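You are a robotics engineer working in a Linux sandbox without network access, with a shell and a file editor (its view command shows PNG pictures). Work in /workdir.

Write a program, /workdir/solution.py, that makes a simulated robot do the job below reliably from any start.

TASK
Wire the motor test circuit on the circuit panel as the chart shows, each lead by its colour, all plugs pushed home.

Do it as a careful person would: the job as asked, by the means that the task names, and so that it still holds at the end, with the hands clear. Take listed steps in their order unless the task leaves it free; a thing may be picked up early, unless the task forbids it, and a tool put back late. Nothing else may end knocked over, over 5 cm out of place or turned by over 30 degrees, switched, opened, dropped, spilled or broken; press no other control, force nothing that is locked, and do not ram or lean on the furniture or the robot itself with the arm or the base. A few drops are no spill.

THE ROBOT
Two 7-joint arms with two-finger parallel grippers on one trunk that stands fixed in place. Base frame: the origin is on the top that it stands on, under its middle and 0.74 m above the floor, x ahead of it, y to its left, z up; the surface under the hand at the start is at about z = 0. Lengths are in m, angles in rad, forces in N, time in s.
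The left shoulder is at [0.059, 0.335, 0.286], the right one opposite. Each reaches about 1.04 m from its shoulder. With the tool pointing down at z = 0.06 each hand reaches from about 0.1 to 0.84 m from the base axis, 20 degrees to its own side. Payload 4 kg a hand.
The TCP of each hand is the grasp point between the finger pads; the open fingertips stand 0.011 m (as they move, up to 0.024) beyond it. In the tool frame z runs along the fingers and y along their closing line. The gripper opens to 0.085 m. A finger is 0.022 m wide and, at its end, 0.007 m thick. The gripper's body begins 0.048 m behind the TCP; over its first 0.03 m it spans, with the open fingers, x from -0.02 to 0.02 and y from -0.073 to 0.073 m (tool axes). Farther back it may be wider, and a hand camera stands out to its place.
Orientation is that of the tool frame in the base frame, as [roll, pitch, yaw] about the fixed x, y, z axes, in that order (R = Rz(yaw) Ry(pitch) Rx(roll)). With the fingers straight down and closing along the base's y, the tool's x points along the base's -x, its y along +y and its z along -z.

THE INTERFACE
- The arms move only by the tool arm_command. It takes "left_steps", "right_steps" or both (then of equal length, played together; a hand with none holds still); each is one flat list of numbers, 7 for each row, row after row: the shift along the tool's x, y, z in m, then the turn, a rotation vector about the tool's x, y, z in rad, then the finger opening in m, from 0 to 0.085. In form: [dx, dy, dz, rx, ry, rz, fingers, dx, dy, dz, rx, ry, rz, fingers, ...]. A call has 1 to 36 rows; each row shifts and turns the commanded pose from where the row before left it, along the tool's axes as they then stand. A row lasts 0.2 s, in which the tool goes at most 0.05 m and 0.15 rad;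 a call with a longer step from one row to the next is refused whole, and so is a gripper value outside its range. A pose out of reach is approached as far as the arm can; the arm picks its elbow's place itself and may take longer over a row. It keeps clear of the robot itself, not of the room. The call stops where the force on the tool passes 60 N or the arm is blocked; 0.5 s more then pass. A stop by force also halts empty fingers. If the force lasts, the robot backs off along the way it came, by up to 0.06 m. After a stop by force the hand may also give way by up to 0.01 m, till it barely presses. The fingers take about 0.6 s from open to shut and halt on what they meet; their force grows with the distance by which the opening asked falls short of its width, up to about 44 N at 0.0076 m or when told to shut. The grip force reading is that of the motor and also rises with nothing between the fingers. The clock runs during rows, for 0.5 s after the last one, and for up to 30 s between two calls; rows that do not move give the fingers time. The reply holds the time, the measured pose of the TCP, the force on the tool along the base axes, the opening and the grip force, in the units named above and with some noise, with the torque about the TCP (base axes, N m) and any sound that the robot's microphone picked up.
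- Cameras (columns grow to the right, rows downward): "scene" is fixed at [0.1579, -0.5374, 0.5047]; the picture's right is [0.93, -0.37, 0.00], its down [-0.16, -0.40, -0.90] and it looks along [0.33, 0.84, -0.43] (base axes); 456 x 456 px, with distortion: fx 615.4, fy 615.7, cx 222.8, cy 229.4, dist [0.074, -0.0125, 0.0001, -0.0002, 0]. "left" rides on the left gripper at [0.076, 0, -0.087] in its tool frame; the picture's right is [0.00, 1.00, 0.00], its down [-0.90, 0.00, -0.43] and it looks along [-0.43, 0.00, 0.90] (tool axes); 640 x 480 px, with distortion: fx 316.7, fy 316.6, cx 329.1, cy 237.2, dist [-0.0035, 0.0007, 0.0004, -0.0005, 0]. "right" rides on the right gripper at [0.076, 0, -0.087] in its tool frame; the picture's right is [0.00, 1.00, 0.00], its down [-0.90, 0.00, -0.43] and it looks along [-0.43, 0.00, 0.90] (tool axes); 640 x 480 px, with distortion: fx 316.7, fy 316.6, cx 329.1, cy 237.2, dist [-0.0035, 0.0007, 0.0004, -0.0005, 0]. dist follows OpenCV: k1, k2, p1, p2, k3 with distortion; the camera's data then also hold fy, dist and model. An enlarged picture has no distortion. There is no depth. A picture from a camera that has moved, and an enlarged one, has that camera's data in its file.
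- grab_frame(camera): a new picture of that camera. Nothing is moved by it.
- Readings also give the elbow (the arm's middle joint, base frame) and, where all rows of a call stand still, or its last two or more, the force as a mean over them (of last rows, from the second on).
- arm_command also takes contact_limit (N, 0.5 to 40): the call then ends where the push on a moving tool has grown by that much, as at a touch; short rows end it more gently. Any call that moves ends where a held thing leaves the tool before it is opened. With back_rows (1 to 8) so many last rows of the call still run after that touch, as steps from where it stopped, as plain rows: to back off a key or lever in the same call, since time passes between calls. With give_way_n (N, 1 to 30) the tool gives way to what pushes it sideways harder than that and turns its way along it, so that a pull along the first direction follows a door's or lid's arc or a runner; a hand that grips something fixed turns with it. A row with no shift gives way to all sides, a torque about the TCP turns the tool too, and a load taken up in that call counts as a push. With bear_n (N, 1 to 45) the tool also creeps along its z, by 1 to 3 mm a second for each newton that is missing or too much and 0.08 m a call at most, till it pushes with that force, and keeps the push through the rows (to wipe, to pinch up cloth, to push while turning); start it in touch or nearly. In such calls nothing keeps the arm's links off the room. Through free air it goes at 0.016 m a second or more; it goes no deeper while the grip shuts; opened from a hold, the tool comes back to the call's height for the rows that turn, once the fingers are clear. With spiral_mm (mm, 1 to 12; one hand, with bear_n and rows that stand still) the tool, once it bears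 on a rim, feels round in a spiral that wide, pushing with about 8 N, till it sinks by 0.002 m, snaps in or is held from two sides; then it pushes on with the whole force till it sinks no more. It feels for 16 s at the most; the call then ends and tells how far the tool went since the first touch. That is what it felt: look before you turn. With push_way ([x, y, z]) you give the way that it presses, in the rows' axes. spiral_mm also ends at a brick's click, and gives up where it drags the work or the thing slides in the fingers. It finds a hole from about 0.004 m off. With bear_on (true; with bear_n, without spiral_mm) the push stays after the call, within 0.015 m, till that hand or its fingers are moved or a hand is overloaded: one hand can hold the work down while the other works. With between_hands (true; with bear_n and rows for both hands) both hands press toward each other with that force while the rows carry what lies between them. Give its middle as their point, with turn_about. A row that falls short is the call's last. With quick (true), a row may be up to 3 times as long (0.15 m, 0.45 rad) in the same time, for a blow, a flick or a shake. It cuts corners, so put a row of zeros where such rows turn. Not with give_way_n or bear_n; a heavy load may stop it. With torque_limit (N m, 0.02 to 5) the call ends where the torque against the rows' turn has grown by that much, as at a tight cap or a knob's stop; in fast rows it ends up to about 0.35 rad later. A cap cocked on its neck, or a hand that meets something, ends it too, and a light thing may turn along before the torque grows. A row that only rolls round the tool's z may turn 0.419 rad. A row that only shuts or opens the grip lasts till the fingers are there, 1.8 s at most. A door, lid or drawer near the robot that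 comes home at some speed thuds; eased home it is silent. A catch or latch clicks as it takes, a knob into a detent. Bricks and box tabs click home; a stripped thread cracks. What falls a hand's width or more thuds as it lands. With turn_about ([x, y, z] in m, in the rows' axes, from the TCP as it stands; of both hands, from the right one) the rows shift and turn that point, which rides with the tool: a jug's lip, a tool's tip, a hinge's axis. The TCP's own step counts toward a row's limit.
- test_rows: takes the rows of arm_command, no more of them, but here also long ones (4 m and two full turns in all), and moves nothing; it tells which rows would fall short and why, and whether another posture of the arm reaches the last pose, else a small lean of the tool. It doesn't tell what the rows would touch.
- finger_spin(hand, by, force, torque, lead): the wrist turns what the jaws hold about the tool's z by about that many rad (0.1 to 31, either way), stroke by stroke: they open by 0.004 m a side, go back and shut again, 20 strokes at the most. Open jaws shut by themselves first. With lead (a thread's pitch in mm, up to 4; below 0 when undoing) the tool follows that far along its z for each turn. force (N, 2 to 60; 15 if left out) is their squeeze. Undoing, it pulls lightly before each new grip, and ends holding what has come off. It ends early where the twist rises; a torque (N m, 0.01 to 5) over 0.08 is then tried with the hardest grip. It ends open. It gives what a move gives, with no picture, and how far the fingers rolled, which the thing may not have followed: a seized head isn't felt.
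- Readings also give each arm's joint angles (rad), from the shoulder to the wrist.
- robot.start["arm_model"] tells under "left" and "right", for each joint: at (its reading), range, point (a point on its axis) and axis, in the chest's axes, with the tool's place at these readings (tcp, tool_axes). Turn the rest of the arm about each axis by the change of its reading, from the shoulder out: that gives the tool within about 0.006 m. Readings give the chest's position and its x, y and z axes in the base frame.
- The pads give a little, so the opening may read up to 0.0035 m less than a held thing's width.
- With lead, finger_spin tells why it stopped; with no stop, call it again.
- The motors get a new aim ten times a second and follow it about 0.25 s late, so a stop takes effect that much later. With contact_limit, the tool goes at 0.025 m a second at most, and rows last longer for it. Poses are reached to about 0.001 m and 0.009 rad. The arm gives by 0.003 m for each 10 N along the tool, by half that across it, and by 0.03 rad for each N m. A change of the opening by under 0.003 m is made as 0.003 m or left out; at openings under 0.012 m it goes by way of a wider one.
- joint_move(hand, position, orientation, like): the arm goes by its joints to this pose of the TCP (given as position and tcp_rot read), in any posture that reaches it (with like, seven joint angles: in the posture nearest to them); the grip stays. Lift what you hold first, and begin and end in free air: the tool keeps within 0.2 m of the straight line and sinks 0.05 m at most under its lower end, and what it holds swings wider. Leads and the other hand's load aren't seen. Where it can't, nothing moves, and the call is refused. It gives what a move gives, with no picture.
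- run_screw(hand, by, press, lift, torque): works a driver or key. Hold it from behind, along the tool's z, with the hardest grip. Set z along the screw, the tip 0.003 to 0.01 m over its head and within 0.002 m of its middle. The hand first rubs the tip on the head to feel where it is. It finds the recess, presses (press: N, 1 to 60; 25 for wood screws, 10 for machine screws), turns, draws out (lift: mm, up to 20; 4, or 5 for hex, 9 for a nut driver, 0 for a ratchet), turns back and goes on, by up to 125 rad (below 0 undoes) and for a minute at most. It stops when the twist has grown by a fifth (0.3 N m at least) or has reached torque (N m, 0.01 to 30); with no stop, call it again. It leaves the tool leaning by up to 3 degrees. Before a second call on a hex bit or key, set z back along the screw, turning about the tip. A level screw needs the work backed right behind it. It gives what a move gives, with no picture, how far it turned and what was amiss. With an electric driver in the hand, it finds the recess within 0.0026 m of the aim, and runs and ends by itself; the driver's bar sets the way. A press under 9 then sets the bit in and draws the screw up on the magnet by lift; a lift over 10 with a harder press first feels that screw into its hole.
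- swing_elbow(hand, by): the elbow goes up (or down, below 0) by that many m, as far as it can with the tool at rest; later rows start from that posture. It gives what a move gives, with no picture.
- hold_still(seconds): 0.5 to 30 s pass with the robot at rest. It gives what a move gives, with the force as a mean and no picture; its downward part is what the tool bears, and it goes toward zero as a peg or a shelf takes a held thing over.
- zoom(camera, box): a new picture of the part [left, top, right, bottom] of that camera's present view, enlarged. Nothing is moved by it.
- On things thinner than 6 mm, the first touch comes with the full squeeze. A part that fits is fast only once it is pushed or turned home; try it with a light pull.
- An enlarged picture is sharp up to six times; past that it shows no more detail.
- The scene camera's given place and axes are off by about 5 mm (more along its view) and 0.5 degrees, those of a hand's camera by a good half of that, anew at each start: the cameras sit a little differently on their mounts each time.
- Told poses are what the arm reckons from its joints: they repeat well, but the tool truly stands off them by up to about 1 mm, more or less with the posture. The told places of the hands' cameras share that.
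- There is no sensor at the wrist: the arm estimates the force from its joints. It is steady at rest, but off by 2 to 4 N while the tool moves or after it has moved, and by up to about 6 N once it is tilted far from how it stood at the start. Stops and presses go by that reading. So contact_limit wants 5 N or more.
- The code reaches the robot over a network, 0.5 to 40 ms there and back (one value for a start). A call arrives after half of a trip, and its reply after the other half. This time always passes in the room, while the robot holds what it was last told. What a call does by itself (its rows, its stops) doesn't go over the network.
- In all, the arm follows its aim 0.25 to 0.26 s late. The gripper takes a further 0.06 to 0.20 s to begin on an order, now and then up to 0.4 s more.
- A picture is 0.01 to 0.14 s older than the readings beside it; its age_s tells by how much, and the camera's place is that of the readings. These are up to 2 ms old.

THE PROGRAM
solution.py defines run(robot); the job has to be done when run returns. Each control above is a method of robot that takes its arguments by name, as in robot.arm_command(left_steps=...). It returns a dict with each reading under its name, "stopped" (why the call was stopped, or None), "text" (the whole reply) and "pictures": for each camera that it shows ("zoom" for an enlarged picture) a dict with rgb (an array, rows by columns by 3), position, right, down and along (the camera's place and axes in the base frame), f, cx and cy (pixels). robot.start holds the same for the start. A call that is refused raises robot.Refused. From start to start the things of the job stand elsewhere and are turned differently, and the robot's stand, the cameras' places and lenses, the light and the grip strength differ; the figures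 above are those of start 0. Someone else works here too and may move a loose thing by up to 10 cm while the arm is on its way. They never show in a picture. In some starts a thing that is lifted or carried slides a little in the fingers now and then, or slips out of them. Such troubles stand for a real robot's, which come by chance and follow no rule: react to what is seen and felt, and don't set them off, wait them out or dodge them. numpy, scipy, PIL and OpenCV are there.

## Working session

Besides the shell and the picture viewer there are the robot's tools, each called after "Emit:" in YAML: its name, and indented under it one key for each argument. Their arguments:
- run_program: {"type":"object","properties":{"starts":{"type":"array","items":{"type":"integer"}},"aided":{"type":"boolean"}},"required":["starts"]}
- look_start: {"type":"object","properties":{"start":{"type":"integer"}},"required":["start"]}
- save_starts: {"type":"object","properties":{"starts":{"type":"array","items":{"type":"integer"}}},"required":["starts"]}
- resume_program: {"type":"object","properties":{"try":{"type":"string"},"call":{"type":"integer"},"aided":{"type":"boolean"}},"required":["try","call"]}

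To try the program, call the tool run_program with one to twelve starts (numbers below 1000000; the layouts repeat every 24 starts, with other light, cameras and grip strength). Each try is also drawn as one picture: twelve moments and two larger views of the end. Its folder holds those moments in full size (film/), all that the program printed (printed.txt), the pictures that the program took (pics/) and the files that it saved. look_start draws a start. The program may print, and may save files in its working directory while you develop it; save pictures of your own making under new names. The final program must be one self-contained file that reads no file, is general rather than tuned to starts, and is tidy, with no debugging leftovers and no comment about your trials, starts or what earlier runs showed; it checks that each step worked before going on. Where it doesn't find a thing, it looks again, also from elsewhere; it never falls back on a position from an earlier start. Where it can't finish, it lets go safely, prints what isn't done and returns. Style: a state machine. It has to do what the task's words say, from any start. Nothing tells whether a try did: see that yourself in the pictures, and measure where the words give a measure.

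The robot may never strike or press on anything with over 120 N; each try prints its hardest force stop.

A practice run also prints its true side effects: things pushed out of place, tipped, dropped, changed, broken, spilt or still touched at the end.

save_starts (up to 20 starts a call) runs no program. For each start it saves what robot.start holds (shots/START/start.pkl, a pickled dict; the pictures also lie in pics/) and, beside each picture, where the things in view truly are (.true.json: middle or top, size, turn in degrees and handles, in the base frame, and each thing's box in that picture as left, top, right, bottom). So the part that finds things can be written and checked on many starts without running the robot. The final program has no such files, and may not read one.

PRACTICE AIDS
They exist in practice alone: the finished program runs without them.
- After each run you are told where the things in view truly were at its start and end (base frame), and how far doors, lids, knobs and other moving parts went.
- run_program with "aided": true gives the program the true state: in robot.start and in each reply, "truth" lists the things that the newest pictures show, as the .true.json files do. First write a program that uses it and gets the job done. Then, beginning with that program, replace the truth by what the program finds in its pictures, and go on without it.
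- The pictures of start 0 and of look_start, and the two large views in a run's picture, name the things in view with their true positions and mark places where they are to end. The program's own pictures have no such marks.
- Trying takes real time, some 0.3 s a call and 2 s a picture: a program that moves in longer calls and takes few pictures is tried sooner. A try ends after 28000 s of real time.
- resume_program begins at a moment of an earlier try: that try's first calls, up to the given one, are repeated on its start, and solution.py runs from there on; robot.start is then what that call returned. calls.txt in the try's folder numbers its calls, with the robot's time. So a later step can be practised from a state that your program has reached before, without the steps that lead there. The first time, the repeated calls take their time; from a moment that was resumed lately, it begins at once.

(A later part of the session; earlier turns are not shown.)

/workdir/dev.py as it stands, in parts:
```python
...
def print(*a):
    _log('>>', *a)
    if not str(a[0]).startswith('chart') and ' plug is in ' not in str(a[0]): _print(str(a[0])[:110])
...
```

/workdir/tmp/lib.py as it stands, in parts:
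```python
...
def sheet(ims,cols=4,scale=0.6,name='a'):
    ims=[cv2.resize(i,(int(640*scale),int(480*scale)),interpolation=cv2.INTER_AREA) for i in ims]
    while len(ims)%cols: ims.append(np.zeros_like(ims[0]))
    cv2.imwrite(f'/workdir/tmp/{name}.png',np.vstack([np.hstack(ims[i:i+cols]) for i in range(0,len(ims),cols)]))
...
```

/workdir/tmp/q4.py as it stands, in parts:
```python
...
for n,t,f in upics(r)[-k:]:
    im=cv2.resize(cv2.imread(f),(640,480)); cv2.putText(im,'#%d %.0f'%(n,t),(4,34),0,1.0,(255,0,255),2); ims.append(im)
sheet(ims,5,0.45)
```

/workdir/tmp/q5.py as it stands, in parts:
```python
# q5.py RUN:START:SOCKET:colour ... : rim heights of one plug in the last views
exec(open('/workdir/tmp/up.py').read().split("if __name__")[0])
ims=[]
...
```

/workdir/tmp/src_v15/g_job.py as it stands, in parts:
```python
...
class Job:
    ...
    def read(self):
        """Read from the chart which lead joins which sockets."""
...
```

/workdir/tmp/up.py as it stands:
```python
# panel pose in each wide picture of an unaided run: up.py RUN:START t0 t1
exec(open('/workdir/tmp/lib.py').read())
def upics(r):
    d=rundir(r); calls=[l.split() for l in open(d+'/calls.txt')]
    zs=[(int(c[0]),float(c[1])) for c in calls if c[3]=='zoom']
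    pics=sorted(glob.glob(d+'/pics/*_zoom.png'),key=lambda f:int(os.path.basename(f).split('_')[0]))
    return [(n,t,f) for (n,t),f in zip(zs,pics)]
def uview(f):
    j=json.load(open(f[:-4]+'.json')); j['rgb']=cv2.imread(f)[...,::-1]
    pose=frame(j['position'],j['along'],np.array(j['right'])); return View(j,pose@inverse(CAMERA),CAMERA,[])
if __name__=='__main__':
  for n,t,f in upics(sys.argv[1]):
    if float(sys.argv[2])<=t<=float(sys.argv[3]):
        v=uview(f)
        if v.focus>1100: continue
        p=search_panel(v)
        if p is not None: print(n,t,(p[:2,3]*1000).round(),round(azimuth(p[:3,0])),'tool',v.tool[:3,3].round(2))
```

View /workdir/tmp/a.png

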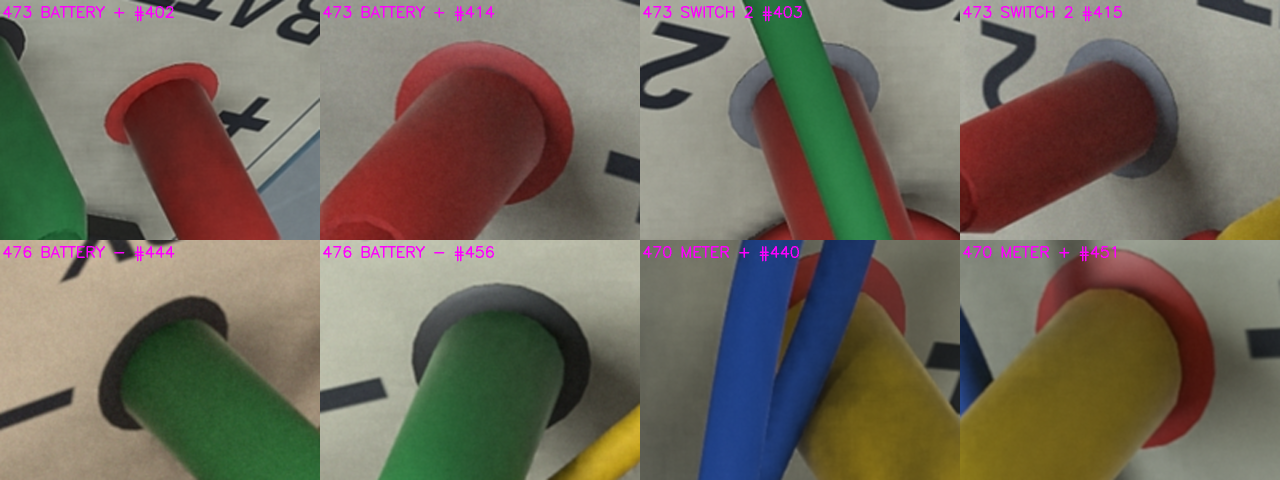

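```bash
cd /workdir; export OMP_NUM_THREADS=1 OPENBLAS_NUM_THREADS=1; cat runs/060_start478/printed.txt | cut -c1-200; awk '$1>270 && $1<345' runs/060_start478/calls.txt | cut -c1-150 | paste - - - | column -t | cut -c1-200; grep -l "other arm" runs/*/printed.txt | tr '\n' ' '; grep -n "def pick" -A62 src/g_job.py
```

```text
chart: red BATTERY + to SWITCH 2; yellow SWITCH 1 to METER +; green BATTERY - to MOTOR -; blue METER - to MOTOR +
blue plug is in METER -
blue plug is in MOTOR +
yellow plug is in SWITCH 1
yellow plug is in METER +
red plug is in BATTERY +
red plug is in SWITCH 2
pick: the left hand did not arrive (stopped in row 10 (left hand): the force on the tool changed by as much as was asked (hand on the other arm); the commanded pose now lies on the row's line, as far 
green plug is in BATTERY -
green plug is in MOTOR -
done: all plugs are home
runs/060_start478/printed.txt 388:    def pick(self):
389-        """Take the plug under the hand and lift it."""
390-        rig, errand, hand = self.rig, self.errand, self.errand.pinch.hand
391-        grip = self.grip_on(errand.plug, errand.pinch)
392-        rig.line(hand, grip @ motion(-0.016 * UP), 0.005, contact_limit=10)
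393-        if rig.play(hand, sweep(rig.pose(hand), grip, 0.004), contact_limit=8):
394-            rig.line(hand, rig.pose(hand) @ motion(-1.5 * MM * UP))
395-        if place(inverse(grip), rig.pose(hand)[:3, 3])[2] < -0.0045:
396-            return self.shove
397-        held = between_jaws(errand.plug.moved(inverse(rig.pose(hand))))
398-        rig.grip(hand, 0)
399-        if not 0.004 < rig.width(hand) < 0.0128:
400-            return self.shove
401-        self.holder, self.held = hand, held
402-        rig.move(hand, chain(rig.pose(hand), grip @ HOVER, raised(grip @ HOVER), pace=0.02))
403-        self.check_hold()
404-        return self.hand_over if errand.direct and rig.width(hand) > 0.0085 else self.lay_down
405-
406-    def shove(self):
407-        """The fingers did not get the plug alone; if another lies against it, push it back along its length."""
408-        rig, plug, pinch, hand = self.rig, self.errand.plug, self.errand.pinch, self.errand.pinch.hand
409-        rig.grip(hand, NARROW)
410-        rig.line(hand, pinch.pose(plug, self.room) @ HOVER, 0.02)
411-        if (away := free_side(rig.look(hand, plug.ends, 0.02), plug)) is None:
412-            raise Trouble(f"the fingers did not shut on the {self.errand.colour} plug alone")
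413-        stroke = self.planner.shoving(rig.stance(hand), pinch, plug, away, rig.stance(OTHER[hand]), self.standing)
414-        if not stroke:
415-            raise Trouble("two plugs lie together, with no room to part them")
416-        rig.grip(hand, 0)
417-        rig.move(hand, chain(rig.pose(hand), stroke[0] @ HOVER, stroke[0] @ motion(-0.016 * UP), pace=0.02))
418-        rig.line(hand, stroke[0], 0.004, contact_limit=8)
419-        rig.play(hand, stroke[1:], contact_limit=7)
420-        rig.line(hand, rig.pose(hand) @ HOVER, 0.02)
421-        return self.recover
422-
423-    def measure_held(self, first, lenient):
424-        """Where the held plug is, trusting the first hand's camera most; None if it is not seen.
425-
426-        A plug that is about to go into a socket has to show its pin if it seems to have slid.
427-        """
428-        rig, pose, colour = self.rig, self.rig.pose(self.holder), self.errand.colour
429-        expected = self.held.moved(pose)
430-        views = [rig.look(hand, expected.ends, 0.012) for hand in (first, OTHER[first])]
431-        plug = refit_plug(views, colour, expected, pose[:3, 1], lenient)
432-        if plug and first == self.holder:
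433-            plug = along_pin(views[1], colour, plug, pose[:3, 1]) or (plug if plug.offset(expected) < 0.004 else None)
434-        if plug:
435-            self.held = between_jaws(plug.moved(inverse(pose)))
436-        return plug
437-
438-    def view_from_side(self, attempt):
439-        """Let the free hand's camera see the held plug about along the line of the jaws, anew at each attempt."""
440-        rig, pose, hand = self.rig, self.rig.pose(self.holder), OTHER[self.holder]
441-        side = pose[:3, 1] * np.sign(pose[:3, 1] @ (pose[:3, 3] - rig.pose(hand)[:3, 3]))
442-        turn, down = ((0, 35), (25, 45), (-25, 28))[attempt % 3]
443-        watched = self.held.moved(pose).at(np.linspace(-0.04, 0.005, 6))
444-        if not rig.take_view(hand, watched, sight := heading(azimuth(side) + turn, down), 0.25):
445-            rig.make_room(hand, pose[:3, 3])
446-            rig.take_view(hand, watched, sight, 0.25)
447-
448-    def takeover_grip(self, twist, plug):
449-        """The taker's path to just behind the held plug, and a grip with which it reaches the socket; or None."""
450-        rig, errand, giver = self.rig, self.errand, self.rig.stance(self.holder)bash: column: command not found
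```

View /workdir/runs/060_start478/film.png

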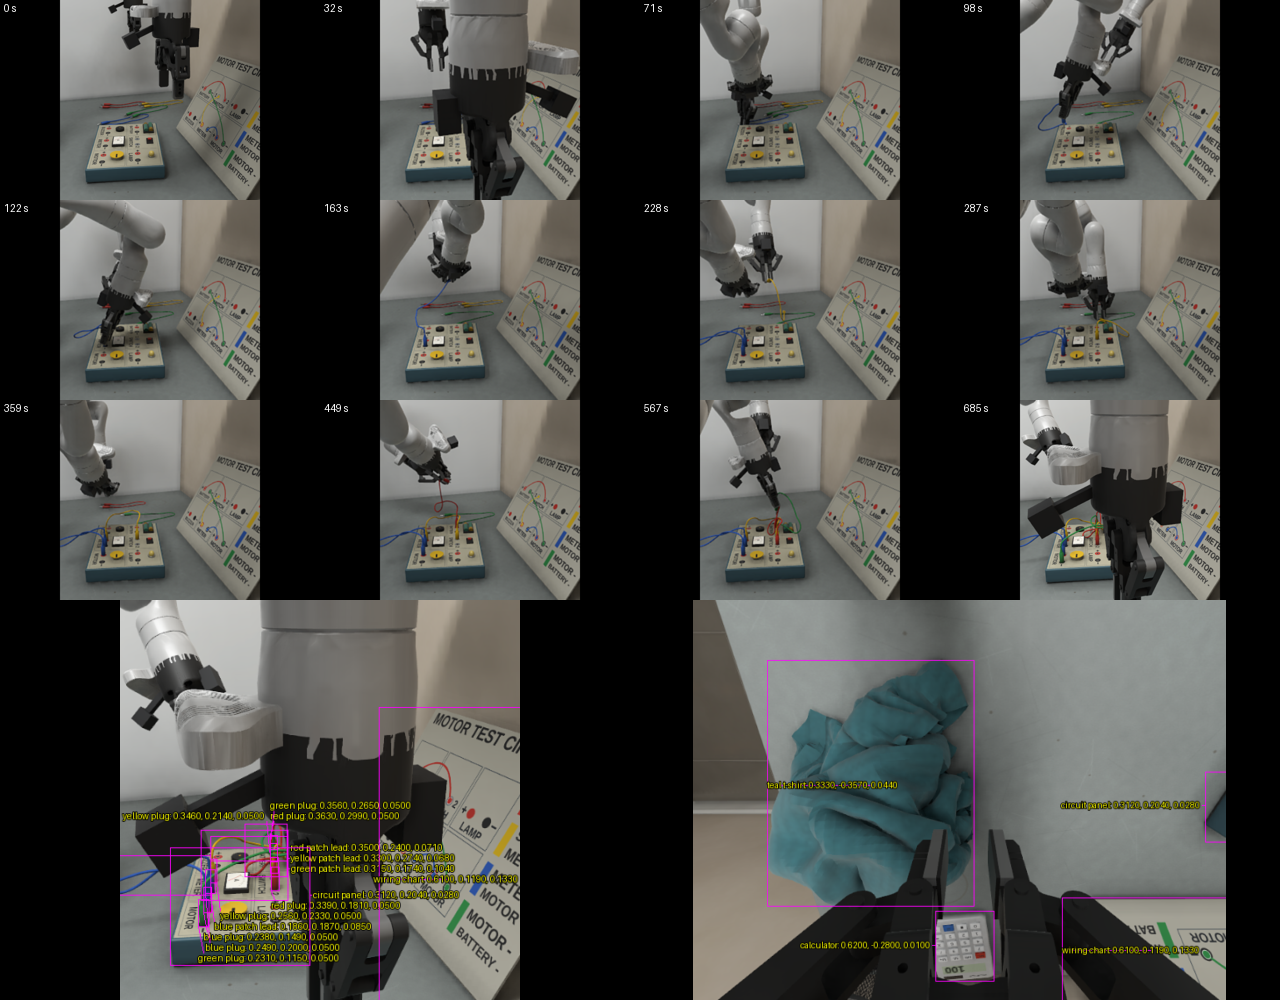

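```bash
cd /workdir; export OMP_NUM_THREADS=1 OPENBLAS_NUM_THREADS=1; awk '$2>505 && $2<560' runs/060_start478/calls.txt | cut -c1-60 | paste - - - -; sed -n 300,387p src/g_job.py; grep -n "def with_room" -A28 src/g_job.py; grep -n "def reach_down" -A26 src/f_plans.py
```

```text
288 505.4 s arm_command	289 509.1 s arm_command	290 509.1 s zoom	291 511.9 s arm_command
292 512.8 s arm_command	293 514.9 s arm_command	294 516.4 s arm_command	295 517.3 s arm_command
296 521.0 s joint_move	297 523.1 s swing_elbow	298 531.0 s arm_command	299 535.0 s arm_command
300 536.0 s arm_command	301 536.0 s zoom	302 536.1 s zoom	303 536.1 s zoom
304 539.6 s arm_command	305 539.6 s zoom	306 543.0 s arm_command	307 544.7 s arm_command
308 546.0 s arm_command	309 548.7 s arm_command	310 552.7 s arm_command	311 554.8 s arm_command
312 554.8 s zoom	313 554.8 s zoom	314 556.5 s arm_command	315 558.2 s arm_command
316 559.1 s arm_command			
        if (grip := pinch.pose(plug, self.room)) is None:
            return None
        best, others = None, self.other_plugs(plug)
        for aside in (0, 2, -2, 4, -4):
            pose = grip @ motion((0, aside * MM, 0))
            if (free := plug_clearance([pose, pose @ motion(-0.012 * UP)], others)) > margin:
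                best, margin = pose, free + 0.1 * MM
            if free >= MM:
                break
        return best

    def find_pinch(self, colour, socket, plug, direct, margin):
        rig, failed, tries = self.rig, self.failures_near(plug), {hand: 0 for hand in OTHER}
        if len(failed) >= 5 or direct and sum(pinch.bite == BITE for pinch in filter(None, failed)) >= 2:
            return None
        aside = functools.cache(lambda hand: (rig.way_out(hand, plug.front) or (None, rig.stance(hand)))[1])
        for pinch in pinches(plug, direct):
            if pinch in failed or tries[pinch.hand] >= 8:
                continue
            grip, stance = self.grip_on(plug, pinch, margin), rig.stance(pinch.hand)
            if grip is None or not self.planner.reach_down(stance, grip, None):
                continue
            tries[pinch.hand] += 1
            taker = rig.stance(OTHER[pinch.hand])
            found = (self.planner.reach_down(stance, grip, taker)
                     or self.planner.reach_down(stance, grip, taker := aside(taker.hand)))
            if found and (not direct or self.planner.meeting(found[1], between_jaws(plug.moved(inverse(grip))),
                                                             taker, socket, self.standing, self.leash(colour))):
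                return pinch
        return None

    # ------------------------------------------------------------ moving a plug

    def with_room(self, hand, point, plan):
        """What plan, a function of both arms' stances, gives; the other hand makes room if need be."""
        rig = self.rig
        if not (found := plan(rig.stance(hand), rig.stance(OTHER[hand]))):
            rig.make_room(OTHER[hand], point)
            if not (found := plan(rig.stance(hand), rig.stance(OTHER[hand]))):
                rig.raise_elbow(hand)
                found = plan(rig.stance(hand), rig.stance(OTHER[hand]))
        return found

    def look_closely(self, hand, colour, seen):
        """The plug under a hand, measured anew; if it is doubtful, the hand looks from a second place."""
        rig, room, pose = self.rig, self.room, self.rig.pose(hand)
        views = [rig.look(hand, seen.ends, 0.02), *self.views]
        plug = find_again(views, colour, room, self.standing, seen)
        if plug and plug.match > 0.42 and in_stereo(views, plug):
            return plug
        for shift in ((-0.03, 0.045, -0.01), (-0.03, -0.045, -0.01), (-0.055, 0, -0.01)):
            path = chain(pose, pose @ motion(shift), pose, pace=0.02)
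            if rig.trace(rig.stance(hand), path, rig.stance(OTHER[hand])):
                rig.line(hand, pose @ motion(shift), 0.02)
                views[1:] = [rig.look(hand, seen.ends, 0.02)]
                rig.line(hand, pose, 0.02)
                return find_again(views, colour, room, self.standing, seen) or plug
        return plug

    def approach(self):
        """Go over the chosen plug and look at it closely; choose anew if it lies otherwise."""
        rig = self.rig
        for _ in range(3):
            errand, seen = self.errand, self.errand.plug
            hand, grip = errand.pinch.hand, self.grip_on(seen, errand.pinch)
            self.failed.append((seen, errand.pinch))
            found = self.with_room(hand, seen.front, lambda arm, other: self.planner.reach_down(arm, grip, other))
            if not found:
                raise Trouble("the way to the plug is not free")
            rig.move(hand, found[0])
            if not (plug := self.look_closely(hand, errand.colour, seen)):
                self.failed += [(seen, None)] * 2
                raise Trouble(f"the {errand.colour} plug is not where it was seen")
            errand.plug = plug
            self.loose[errand.colour] = [plug] + [
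                each for each in self.loose[errand.colour]
                if each is not seen and np.linalg.norm(each.middle - plug.middle) > 0.009]
            if plug.offset(seen) > 0.015:
                self.failed.pop()
            elif (grip := self.grip_on(plug, errand.pinch)) is not None and self.with_room(
                    hand, plug.front, lambda arm, other: rig.trace(arm, chain(arm.pose, grip), other)):
                return self.pick
            rig.back_off(hand)
            self.errand = self.choose([errand.colour])
            if not self.errand:
                break
        raise Trouble("no grip was found for the plug")

333:    def with_room(self, hand, point, plan):
334-        """What plan, a function of both arms' stances, gives; the other hand makes room if need be."""
335-        rig = self.rig
336-        if not (found := plan(rig.stance(hand), rig.stance(OTHER[hand]))):
337-            rig.make_room(OTHER[hand], point)
338-            if not (found := plan(rig.stance(hand), rig.stance(OTHER[hand]))):
339-                rig.raise_elbow(hand)
340-                found = plan(rig.stance(hand), rig.stance(OTHER[hand]))
341-        return found
342-
343-    def look_closely(self, hand, colour, seen):
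344-        """The plug under a hand, measured anew; if it is doubtful, the hand looks from a second place."""
345-        rig, room, pose = self.rig, self.room, self.rig.pose(hand)
346-        views = [rig.look(hand, seen.ends, 0.02), *self.views]
347-        plug = find_again(views, colour, room, self.standing, seen)
348-        if plug and plug.match > 0.42 and in_stereo(views, plug):
349-            return plug
350-        for shift in ((-0.03, 0.045, -0.01), (-0.03, -0.045, -0.01), (-0.055, 0, -0.01)):
351-            path = chain(pose, pose @ motion(shift), pose, pace=0.02)
352-            if rig.trace(rig.stance(hand), path, rig.stance(OTHER[hand])):
353-                rig.line(hand, pose @ motion(shift), 0.02)
354-                views[1:] = [rig.look(hand, seen.ends, 0.02)]
355-                rig.line(hand, pose, 0.02)
356-                return find_again(views, colour, room, self.standing, seen) or plug
357-        return plug
358-
359-    def approach(self):
360-        """Go over the chosen plug and look at it closely; choose anew if it lies otherwise."""
361-        rig = self.rig
135:    def reach_down(self, stance, grip, other):
136-        """The path to over a grip near the table, and the stance when lifted again; or None."""
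137-        rig, top = self.rig, raised(grip @ HOVER)
138-        if not rig.arms[stance.hand].within_reach(np.array([grip, grip @ HOVER, top])).all():
139-            return None
140-        if rig.clearance([grip], other, None) < 0 or not (found := rig.route(stance, top, other)):
141-            return None
142-        lifted = rig.trace(found[1], chain(top, grip @ HOVER, grip, grip @ HOVER, top), other)
143-        return lifted and (found[0] + chain(top, grip @ HOVER), lifted)
144-
145-    def shoving(self, stance, pinch, plug, away, other, seated):
146-        """The poses in which shut fingertips, a little off its line, push a plug back by its pin; or None."""
147-        axis = across(plug.axis, UP)
148-        ahead = plug.front + (PIN + BITE + 0.006) * axis + 0.004 * away
149-        ahead[2] = SLEEVE / 2 + FACE * (plug.front[2] > FACE)
150-        start = Pinch(pinch.hand, pinch.side, pinch.lean, 0, 0, BITE).pose(Plug(ahead, axis), self.room)
151-        for length in (0.05, 0.035, 0.022) if start is not None else ():
152-            stroke = [start, *sweep(start, shifted(start, -length * axis), 0.005)]
153-            path = chain(stance.pose, start @ HOVER, start, stroke[-1], stroke[-1] @ HOVER, pace=0.02)
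154-            if plug_clearance(path, seated) > 0.002 and self.rig.trace(stance, path, other):
155-                return stroke
156-        return None
157-
158-    def nudges(self, goal):
159-        """Pushes on the panel's sides that bring it nearer to a pose, the best first.
160-
161-        Each is a hand, the tool's first and last pose, and the pose in which it should leave the panel.
```

```bash
cd /workdir; cat src/b_arm.py | sed -n 1,260p
```

```text
# ---------------------------------------------------------------- the robot's body and the room

CAMERA = frame((0.0756, 0, -0.0865), (-0.4304, 0, 0.9026), np.array([0.0, 1.0, 0.0]))
FINGER_BOXES = 4


def gripper_boxes(opening):
    """The gripper in tool axes; the first boxes are the fingers."""
    half, spread = opening / 2 / MM, 0.13 * (opening / MM - 11)
    boxes = [((-x, min(side * (half + inner), side * (half + outer)), back),
              (x, max(side * (half + inner), side * (half + outer)), front))
             for x, inner, outer, back, front in
             ((11, 0, 7, -13.5, 24), (8, 7, 14, -13.5, 18), (14, 0, 30, -35, -13.5))
             for side in (-1, 1)]
    boxes += [((-17, -53 - spread, -50), (17, 53 + spread, -35)),
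              ((-17, -63 - spread, -75), (17, 63 + spread, -50)),
              ((-20, -43, -100), (20, 43, -48)), ((-38, -38, -170), (38, 38, -100)),
              ((-53, -17, -118), (-30, 17, -82)), ((61, -14, -114), (97, 14, -82)),
              ((30, -45, -163), (76, 45, -133))]
    return np.array(boxes) * MM


NARROW = 0.021
HAND_BOXES = gripper_boxes(NARROW)
FINGER_POINTS = box_points(HAND_BOXES[:FINGER_BOXES], 0.011)
HAND_POINTS = box_points(HAND_BOXES[FINGER_BOXES:], 0.045)
# How far each of these points has to stay from the table and the panel.
MARGINS = np.r_[np.full(len(FINGER_POINTS), 0.0005), np.where(HAND_POINTS[:, 2] > -0.02, 0.002, 0.008)]
# The arm's thickness at the points of its skeleton; the elbow and the wrist stand out.
LINK_RADII = MM * np.array([50, 47, 47, 47, 47, 47, 55, 75, 55, 47, 47, 47, 50, 62, 50, 42, 42, 42])
ELBOW = 7
KNOTS = [0, ELBOW, 13, 17]
SKELETON = np.column_stack([np.interp(np.arange(18), KNOTS, knot) for knot in np.eye(4)])


class Arm:
    """The kinematics of one arm."""

    def __init__(self, model, chest):
        self.at = np.array(model["at"])
        self.low, self.high = np.array(model["range"]).T
        self.points = place(chest, model["point"])
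        self.axes = unit(np.array(model["axis"]) @ chest[:3, :3].T)
        x, _, z = np.array(model["tool_axes"])
        self.tool = chest @ frame(model["tcp"], z, x)
        self.skew = np.cross(self.axes[:, None], -np.eye(3))
        self.skew_twice = self.skew @ self.skew

    def forward(self, joints):
        """The tool's pose, and a point on each joint's axis and that axis."""
        change = (joints - self.at)[:, None, None]
        links = np.tile(np.eye(4), (8, 1, 1))
        links[1:, :3, :3] += np.sin(change) * self.skew + (1 - np.cos(change)) * self.skew_twice
        links[1:, :3, 3] = self.points - (links[1:, :3, :3] @ self.points[..., None])[..., 0]
        for index in range(2, 8):
            links[index] = links[index - 1] @ links[index]
        turns = links[:7, :3, :3]
        points = (turns @ self.points[..., None])[..., 0] + links[:7, :3, 3]
        return links[7] @ self.tool, points, (turns @ self.axes[..., None])[..., 0]

    @staticmethod
    def jacobian(tool, points, axes):
        arms = tool[:3, 3] - points
        sway = axes[:, [1, 2, 0]] * arms[:, [2, 0, 1]] - axes[:, [2, 0, 1]] * arms[:, [1, 2, 0]]
        return np.hstack([sway, axes]).T

    def follow(self, joints, poses, strict=True):
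        """The last joint angles and the skeletons along these poses; None if the arm can't.

        Unless strict, only the last pose has to be reached.
        """
        skeletons = []
        tool, points, axes = self.forward(joints)
        margin = min(0.07, (joints - self.low).min() - 0.01, (self.high - joints).min() - 0.01)
        for pose in poses:
            before = joints
            for _ in range(2 + (pose is poses[-1])):
                error = np.concatenate([pose[:3, 3] - tool[:3, 3],
                                        cv2.Rodrigues(pose[:3, :3] @ tool[:3, :3].T)[0].ravel()])
                jacobian = self.jacobian(tool, points, axes)
                joints = joints + jacobian.T @ np.linalg.solve(jacobian @ jacobian.T + 1e-5 * np.eye(6), error)
                tool, points, axes = self.forward(joints)
            if (strict or pose is poses[-1]) and (
                    np.linalg.norm(pose[:3, 3] - tool[:3, 3]) > MM or joints[3] < 0.3
                    or strict and np.abs(joints - before).max() > 0.6
                    or (joints < self.low + margin).any() or (joints > self.high - margin).any()):
                return None
            skeletons.append(self.skeleton(tool, points))
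        return joints, np.array(skeletons)

    def swing(self, joints):
        """The skeletons while the elbow goes up as far as it can with the tool at rest."""
        rest, skeletons = self.forward(joints)[0], []
        for _ in range(40):
            tool, points, axes = self.forward(joints)
            idle = np.linalg.svd(self.jacobian(tool, points, axes))[2][-1]
            rise = np.cross(axes[:3], points[3] - points[:3])[:, 2] @ idle[:3]
            if abs(rise) < 0.012 or not (followed := self.follow(joints + 0.08 * np.sign(rise) * idle, [rest])):
                break
            joints = followed[0]
            if (joints < self.low + 0.1).any() or (joints > self.high - 0.1).any():
                break
            skeletons.append(followed[1][0])
        return np.array(skeletons)

    def unrolled(self, pose):
        """The joint angles that hold the tool at a pose with no link rolled round, or None."""
        wrist = pose[:3, 3] - 0.31 * pose[:3, 2]
        seed = np.array([np.radians(azimuth(wrist - self.points[1])), 0.3, 0, 1.8, 0, 1, 0])
        followed = self.follow(seed, sweep(self.forward(seed)[0], pose), strict=False)
        return followed[0] if followed and self.roll(followed[0]) < 0.9 else None

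    @staticmethod
    def is_flipped(joints):
        """Whether the forearm is rolled round so far that the wrist has little range left."""
        return abs(joints[4]) > (1.6 if joints[5] < 0.1 else 2.45)

    @classmethod
    def roll(cls, joints):
        """How far the upper arm is rolled round or laid back, or the forearm flipped; over 1 it hampers the arm."""
        return max(abs(joints[2]), -1.5 * joints[1], 2 * cls.is_flipped(joints))

    @staticmethod
    def strain(joints):
        """How far these joint angles are from a posture that leaves the arm free to go anywhere."""
        return np.abs(joints - (0, 0.2, 0, 2, 0, 1.1, 0)) @ np.array([0, 2, 1, 0.3, 0.4, 0.6, 0])

    @staticmethod
    def skeleton(tool, points):
        """Points along the links, from the shoulder to the gripper's flange."""
        return SKELETON @ np.array([points[1], points[3], points[5], tool[:3, 3] - 0.15 * tool[:3, 2]])

    def within_reach(self, poses):
        wrists = poses[..., :3, 3] - 0.31 * poses[..., :3, 2]
        return np.abs(np.linalg.norm(wrists - self.points[1], axis=-1) - 0.488) < 0.232


@dataclass
class Stance:
    """How an arm stands."""
    hand: str
    joints: np.ndarray
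    pose: np.ndarray
    skeleton: np.ndarray

    def screens(self):
        """The arm's links as boxes that hide things from a camera."""
        knots = self.skeleton[KNOTS]
        return [(frame(a, b - a, UP), np.array([[[-0.045, -0.045, 0], [0.045, 0.045, np.linalg.norm(b - a)]]]))
                for a, b in zip(knots, knots[1:])]


PANEL_BOX = np.array([[[*-PANEL_HALF, -0.1], [*PANEL_HALF, FACE]]])
# The parts on the panel as middle, half size and height; three boxes stand for the round motor.
PART_BOXES = np.array([[(x - a, y - b, 0), (x + a, y + b, FACE + height)] for x, y, a, b, height in MM * np.array(
    [(-86, 68, 31, 17, 15), (0, 68, 16, 10, 10), (86, 68, 9, 9, 16), (-86, -24, 13, 13, 8.5), (0, -24, 27, 18, 6),
     (86, -24, 17, 9, 11.5), (86, -24, 9, 17, 11.5), (86, -24, 13.5, 13.5, 11.5)])])
CHART_FACE = motion(turn=(CHART_SLOPE, 0, 0))
PANEL_FACE = motion(FACE * UP)


@dataclass
class Room:
    """What is known of the things that the robot has to keep clear of."""
    panel: np.ndarray = None
    chart: np.ndarray = None
    labels: list = None
    walls: dict = field(default_factory=dict)

    def socket(self, name):
        return place(self.panel, SOCKETS[name])

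    def screens(self):
        """The panel and the chart as boxes that hide things from a camera."""
        boxes = ((self.panel, np.eye(4), PANEL_BOX - 0.002 * UP),
                 (self.chart, CHART_FACE, np.array([[[-0.21, 0, -0.01], [0.21, CHART_LENGTH, -0.002]]])))
        return [(pose @ face, box) for pose, face, box in boxes if pose is not None]

    def wall_distance(self, name, points):
        normal, offset = self.walls[name]
        return offset - points @ normal

    def ground_distance(self, points):
        """Distance to the table and the panel."""
        distance = points[..., 2]
        if self.panel is not None and distance.min() < 0.14:
            local = place(inverse(self.panel), points)
            distance = np.minimum(distance, box_distance(local, PANEL_BOX))
            distance = np.minimum(distance, box_distance(local, PART_BOXES) - 0.0015)
        return distance

    def chart_distance(self, points):
        local = place(inverse(self.chart @ CHART_FACE), points)
        above = points[..., 2] - CHART_LENGTH * np.sin(CHART_SLOPE)
        return np.max([local[..., 2], np.abs(local[..., 0]) - CHART_WIDTH / 2, above], axis=0)

    def side_distance(self, points):
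        """Distance to the robot's mast, the chart, the walls and the shelf on the back wall."""
        distances = [segment_distance(points, np.zeros(3), np.array([-0.13, 0, 1.0])) - 0.06]
        distances += [self.wall_distance(name, points) for name in self.walls]
        if self.chart is not None:
            distances.append(self.chart_distance(points))
        if len(self.walls) == 2:
            beyond = np.array([self.wall_distance("back", points) - 0.33, 0.655 - points[..., 2],
                               0.54 - self.wall_distance("left", points)])
            distances.append(np.linalg.norm(np.maximum(beyond, 0), axis=0) + np.minimum(beyond.max(0), 0))
        return np.min(distances, axis=0)
```

```bash
cd /workdir; export OMP_NUM_THREADS=1 OPENBLAS_NUM_THREADS=1; sed -n 1,215p src/e_rig.py; cat > tmp/q6.py <<'EOF'
exec(open('/workdir/tmp/up.py').read().split("if __name__")[0])
r=sys.argv[1]; ims=[]
for n,t,f in upics(r):
    if float(sys.argv[2])<=t<=float(sys.argv[3]):
        v=uview(f); print(n,t,v.tool[:3,3].round(3),v.tool[:3,2].round(2),v.tool[:3,0].round(2),round(v.focus))
        im=cv2.resize(cv2.imread(f),(640,480)); cv2.putText(im,'#%d %.0f'%(n,t),(4,34),0,1.0,(255,0,255),2); ims.append(im)
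sheet(ims,4,0.5)
EOF
python tmp/q6.py 060:478 478 537
```

```text
# ---------------------------------------------------------------- moving

def too_near(free):
    """Whether a path with these clearances ends too near to something, or gets nearer to it than it began."""
    return free[-1] < 0 or free.min() < min(free[0] - MM, 0)


class Rig:
    """The robot's controls, with checks, and paths that keep clear of the room."""

    def __init__(self, robot, room):
        self.robot, self.room, self.reading = robot, room, robot.start
        x, _, z = np.array(self.reading["chest axes"])
        chest = frame(self.reading["chest position"], z, x)
        self.arms = {hand: Arm(self.reading["arm_model"][hand], chest) for hand in OTHER}
        self.opening = {hand: min(self.width(hand), 0.085) for hand in OTHER}
        self.mount = {hand: CAMERA for hand in OTHER}
        self.caution = 0.02
        self.heard = set()

    def pose(self, hand):
        pose = motion(self.reading[f"{hand}_position"])
        pose[:3, :3] = Rotation.from_euler("xyz", self.reading[f"{hand}_tcp_rot"]).as_matrix()
        return pose

    def width(self, hand):
        return self.reading[f"{hand}_gripper_width"]

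    def force(self, hand):
        return np.array(self.reading[f"{hand}_force"])

    def stance(self, hand):
        joints = np.array(self.reading[f"{hand}_joint angles"])
        tool, points, _ = self.arms[hand].forward(joints)
        return Stance(hand, joints, self.pose(hand), Arm.skeleton(tool, points))

    def command(self, hand, steps, **options):
        """Play rows of six numbers with the hand's opening; gives the reason of a stop."""
        for first in range(0, len(steps), 36):
            rows = [float(v) for step in steps[first:first + 36] for v in (*step, self.opening[hand])]
            try:
                self.reading = self.robot.arm_command(**{f"{hand}_steps": rows}, **options)
            except self.robot.Refused as refusal:
                raise Trouble(f"the {hand} hand's move was refused: {refusal}") from refusal
            self.heard.update(word for line in self.reading["text"].splitlines() if line.startswith("heard")
                              for word in ("snap", "pop") if word in line)
            if self.reading["stopped"]:
                return self.reading["stopped"]
        return None

    def play(self, hand, poses, **options):
        """Lead the tool through these poses; gives the reason of a stop."""
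        path = [self.pose(hand), *poses, poses[-1]]
        steps = [inverse(a) @ b for a, b in zip(path, path[1:])]
        return self.command(hand, [(*s[:3, 3], *turn_of(s[:3, :3])) for s in steps], **options)

    def paced(self, hand, poses):
        """A path with more poses where a joint would have to turn so fast that the elbow takes another way."""
        joints, path = self.stance(hand).joints, [self.pose(hand)]
        for pose in poses:
            before, joints = joints, (self.arms[hand].follow(joints, [pose], strict=False) or [joints])[0]
            step, count = inverse(path[-1]) @ pose, int(np.abs(joints - before).max() / 0.165) + 1
            path += [path[-1] @ motion(share * step[:3, 3], share * turn_of(step[:3, :3]))
                     for share in np.arange(1, count + 1) / count]
        return path[1:]

    def sure_part(self, hand, poses):
        """How many of these poses can be played before the elbow, which picks its own way, could meet a wall."""
        stance = self.stance(hand)
        if not (followed := self.arms[hand].follow(stance.joints, poses, strict=False)):
            return len(poses)
        elbows = np.vstack([stance.skeleton[ELBOW], followed[1][:, ELBOW]])
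        doubt = np.minimum(0.2 * np.cumsum(np.linalg.norm(np.diff(elbows, axis=0), axis=1)), 0.035)
        free = self.room.side_distance(elbows) - LINK_RADII[ELBOW]
        return int(np.logical_and.accumulate(free[1:] - doubt > min(0.004, free[0] - 0.004)).sum())

    def move(self, hand, poses, **options):
        """Play a path that has to be followed to its end, in parts where the elbow has little room."""
        poses = self.paced(hand, poses)
        while poses:
            if not (count := self.sure_part(hand, poses)):
                self.raise_elbow(hand)
                poses[:1] = sweep(self.pose(hand), poses[0])
                if not (count := self.sure_part(hand, poses)):
                    raise Trouble(f"the {hand} elbow has no room")
            self.arrive(hand, poses[:count], **options)
            poses = poses[count:]

    def arrive(self, hand, poses, **options):
        """Play a path and check that the hand got to its end; a blocked arm goes back a little."""
        path = [self.pose(hand), *poses]
        stopped = self.play(hand, poses, **options)
        misses = [gap(self.pose(hand), pose) @ np.array([1, 0.2]) for pose in path]
        if stopped and "blocked" in stopped:
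            self.play(hand, chain(self.pose(hand), *path[max(np.argmin(misses) - 1, 0)::-1][:4]))
            self.caution = min(self.caution + 0.008, 0.05)
        elif not stopped and 0.004 < misses[-1] < 0.03:
            stopped = self.play(hand, poses[-1:], **options)
        distance, angle = gap(self.pose(hand), poses[-1])
        if stopped or distance > 0.006 or angle > 0.05:
            raise Trouble(f"the {hand} hand did not arrive ({stopped or 'it fell short'})")

    def attempt(self, hand, poses):
        """Play a path that may be given up on the way; tells whether the hand got to its end."""
        try:
            self.move(hand, poses)
        except Trouble:
            return False
        return True

    def line(self, hand, target, pace=0.04, **options):
        self.move(hand, sweep(self.pose(hand), target, pace), **options)

    def trim(self, hand, target):
        """Take out what is left of the way to a pose that has to be exact."""
        distance, angle = gap(self.pose(hand), target)
        if distance > 0.5 * MM or angle > 0.008:
            self.line(hand, target, 0.01)

    def go(self, hand, target):
        """Travel through free air, from above if there is room, so as not to catch a cord from below.

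        Tells whether there was a way.
        """
        for rise in (0.05, 0, 0.05, 0):
            above, other = shifted(target, rise * UP), self.stance(OTHER[hand])
            found, descent = self.route(self.stance(hand), above, other), chain(above, target, pace=0.02)
            if found and self.trace(found[1], descent, other):
                self.move(hand, found[0] + descent)
                return True
            if not rise:
                self.raise_elbow(hand)
        return False

    def grip(self, hand, opening):
        self.opening[hand] = opening
        self.command(hand, [np.zeros(6)] * 2)

    def unrolling(self, stance, pose=None):
        """A pose, by default just over the present one, and its joint angles with no link rolled round.

        None unless the arm is free to swing there.
        """
        arm, other = self.arms[stance.hand], self.stance(OTHER[stance.hand])
        pose = shifted(stance.pose, 0.04 * UP) if pose is None else pose
        if (joints := arm.unrolled(pose)) is None:
            return None
        way = [arm.forward(each)[:2] for each in np.linspace(stance.joints, joints, 24)]
        tools, skeletons = np.array([tool for tool, _ in way]), np.array([arm.skeleton(*each) for each in way])
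        places, ends = tools[:, :3, 3], tools[[0, -1], :3, 3]
        if segment_distance(places, *ends).max() > 0.185 or places[:, 2].min() < ends[:, 2].min() - 0.04:
            return None
        if too_near(self.clearance(tools, other, 0.13)) or too_near(self.link_clearance(skeletons, other)):
            return None
        return pose, joints

    def unroll(self, hand, anywhere=False):
        """Swing an empty hand's arm back by its joints if a link has rolled round toward its stops.

        With anywhere, the hand may go to a resting place for that.
        """
        stance = self.stance(hand)
        if Arm.roll(stance.joints) < 1 or not self.opening[hand]:
            return
        anywhere, poses = anywhere and Arm.roll(stance.joints) > 1.3, [None]
        if anywhere:
            poses += sorted(self.resting_places(hand), key=lambda pose: gap(stance.pose, pose) @ np.array([1, 0.1]))
        for pose, joints in filter(None, (self.unrolling(stance, each) for each in poses)):
            with contextlib.suppress(self.robot.Refused):
                self.reading = self.robot.joint_move(
                    hand=hand, position=pose[:3, 3].tolist(), like=joints.tolist(),
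                    orientation=Rotation.from_matrix(pose[:3, :3]).as_euler("xyz").tolist())
                return
        found = anywhere and self.way_out(hand, self.pose(OTHER[hand])[:3, 3],
                                          lambda end: Arm.roll(end.joints) < 1 or self.unrolling(end), 600)
        if found and self.attempt(hand, found[0]):
            self.unroll(hand)

    def raise_elbow(self, hand):
        """Undo the elbow's drift to the side, as far as there is room."""
        self.unroll(hand)
        stance = self.stance(hand)
        skeletons = self.arms[hand].swing(stance.joints)
        if len(skeletons):
            free = self.link_clearance(np.concatenate([stance.skeleton[None], skeletons]), self.stance(OTHER[hand]))
            free = free[1:] > min(free[0] - MM, 0.022)
            rise = skeletons[np.logical_and.accumulate(free), ELBOW, 2] - stance.skeleton[ELBOW, 2]
            if len(rise) and rise[-1] > 0.012:
                with contextlib.suppress(self.robot.Refused):
                    self.reading = self.robot.swing_elbow(hand=hand, by=float(rise[-1]))

    def jaws(self, hand):
        """A gripper's boxes as its fingers stand; open ones are drawn a little thicker."""
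        boxes = gripper_boxes(self.width(hand) + 0.003)
        inner = gripper_boxes(self.width(hand) - 0.002)[:FINGER_BOXES]
        return np.vstack([boxes, inner]) if self.opening[hand] else boxes

    def screens(self, hand, pose):
        """All that can hide a thing from a hand's camera when its tool has this pose."""
        other = self.stance(OTHER[hand])
        return [(pose, self.jaws(hand)), (other.pose, self.jaws(other.hand)), *other.screens(), *self.room.screens()]

    def camera(self, hand):
        pose = self.pose(hand)
        return Camera(pose @ self.mount[hand], self.screens(hand, pose))

    def look(self, hand, points=None, margin=0.0):
        """A picture from a hand's camera, enlarged to the part that shows these points."""
        box, camera = np.array([0, 0, 640, 480]), self.camera(hand)
        if points is not None:
            pixels, reach = camera.project(points), margin / camera.pixel_size(points)[:, None]
            low, high = np.clip([(pixels - reach).min(0), (pixels + reach).max(0)], 0, box[2:])
            size = box[2:] * max(((high - low) / box[2:]).max(), 1 / 6)
            low = np.clip((low + high - size) / 2, 0, box[2:] - size)
            box = np.r_[low, low + size]
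278 484.3 [0.413 0.312 0.155] [-0.3  -0.82 -0.49] [-0.82 -0.04  0.58] 1897
279 484.3 [0.331 0.184 0.075] [ 0.32 -0.07 -0.94] [-0.92  0.2  -0.33] 1746
285 496.9 [0.416 0.506 0.355] [-0.21  0.07 -0.98] [-0.98 -0.01  0.21] 844
286 497.0 [0.416 0.506 0.355] [-0.21  0.07 -0.98] [-0.98 -0.01  0.21] 504
287 497.1 [0.291 0.308 0.17 ] [ 0.16  0.76 -0.63] [-0.03  0.64  0.77] 425
290 509.1 [0.373 0.389 0.095] [-0.    0.01 -1.  ] [-0.82 -0.58  0.  ] 1054
301 536.0 [0.417 0.506 0.355] [-0.21  0.08 -0.97] [-0.98  0.    0.21] 849
302 536.1 [0.417 0.506 0.355] [-0.21  0.08 -0.97] [-0.98  0.    0.21] 500
303 536.1 [0.292 0.308 0.171] [ 0.17  0.76 -0.63] [-0.03  0.64  0.77] 424
```

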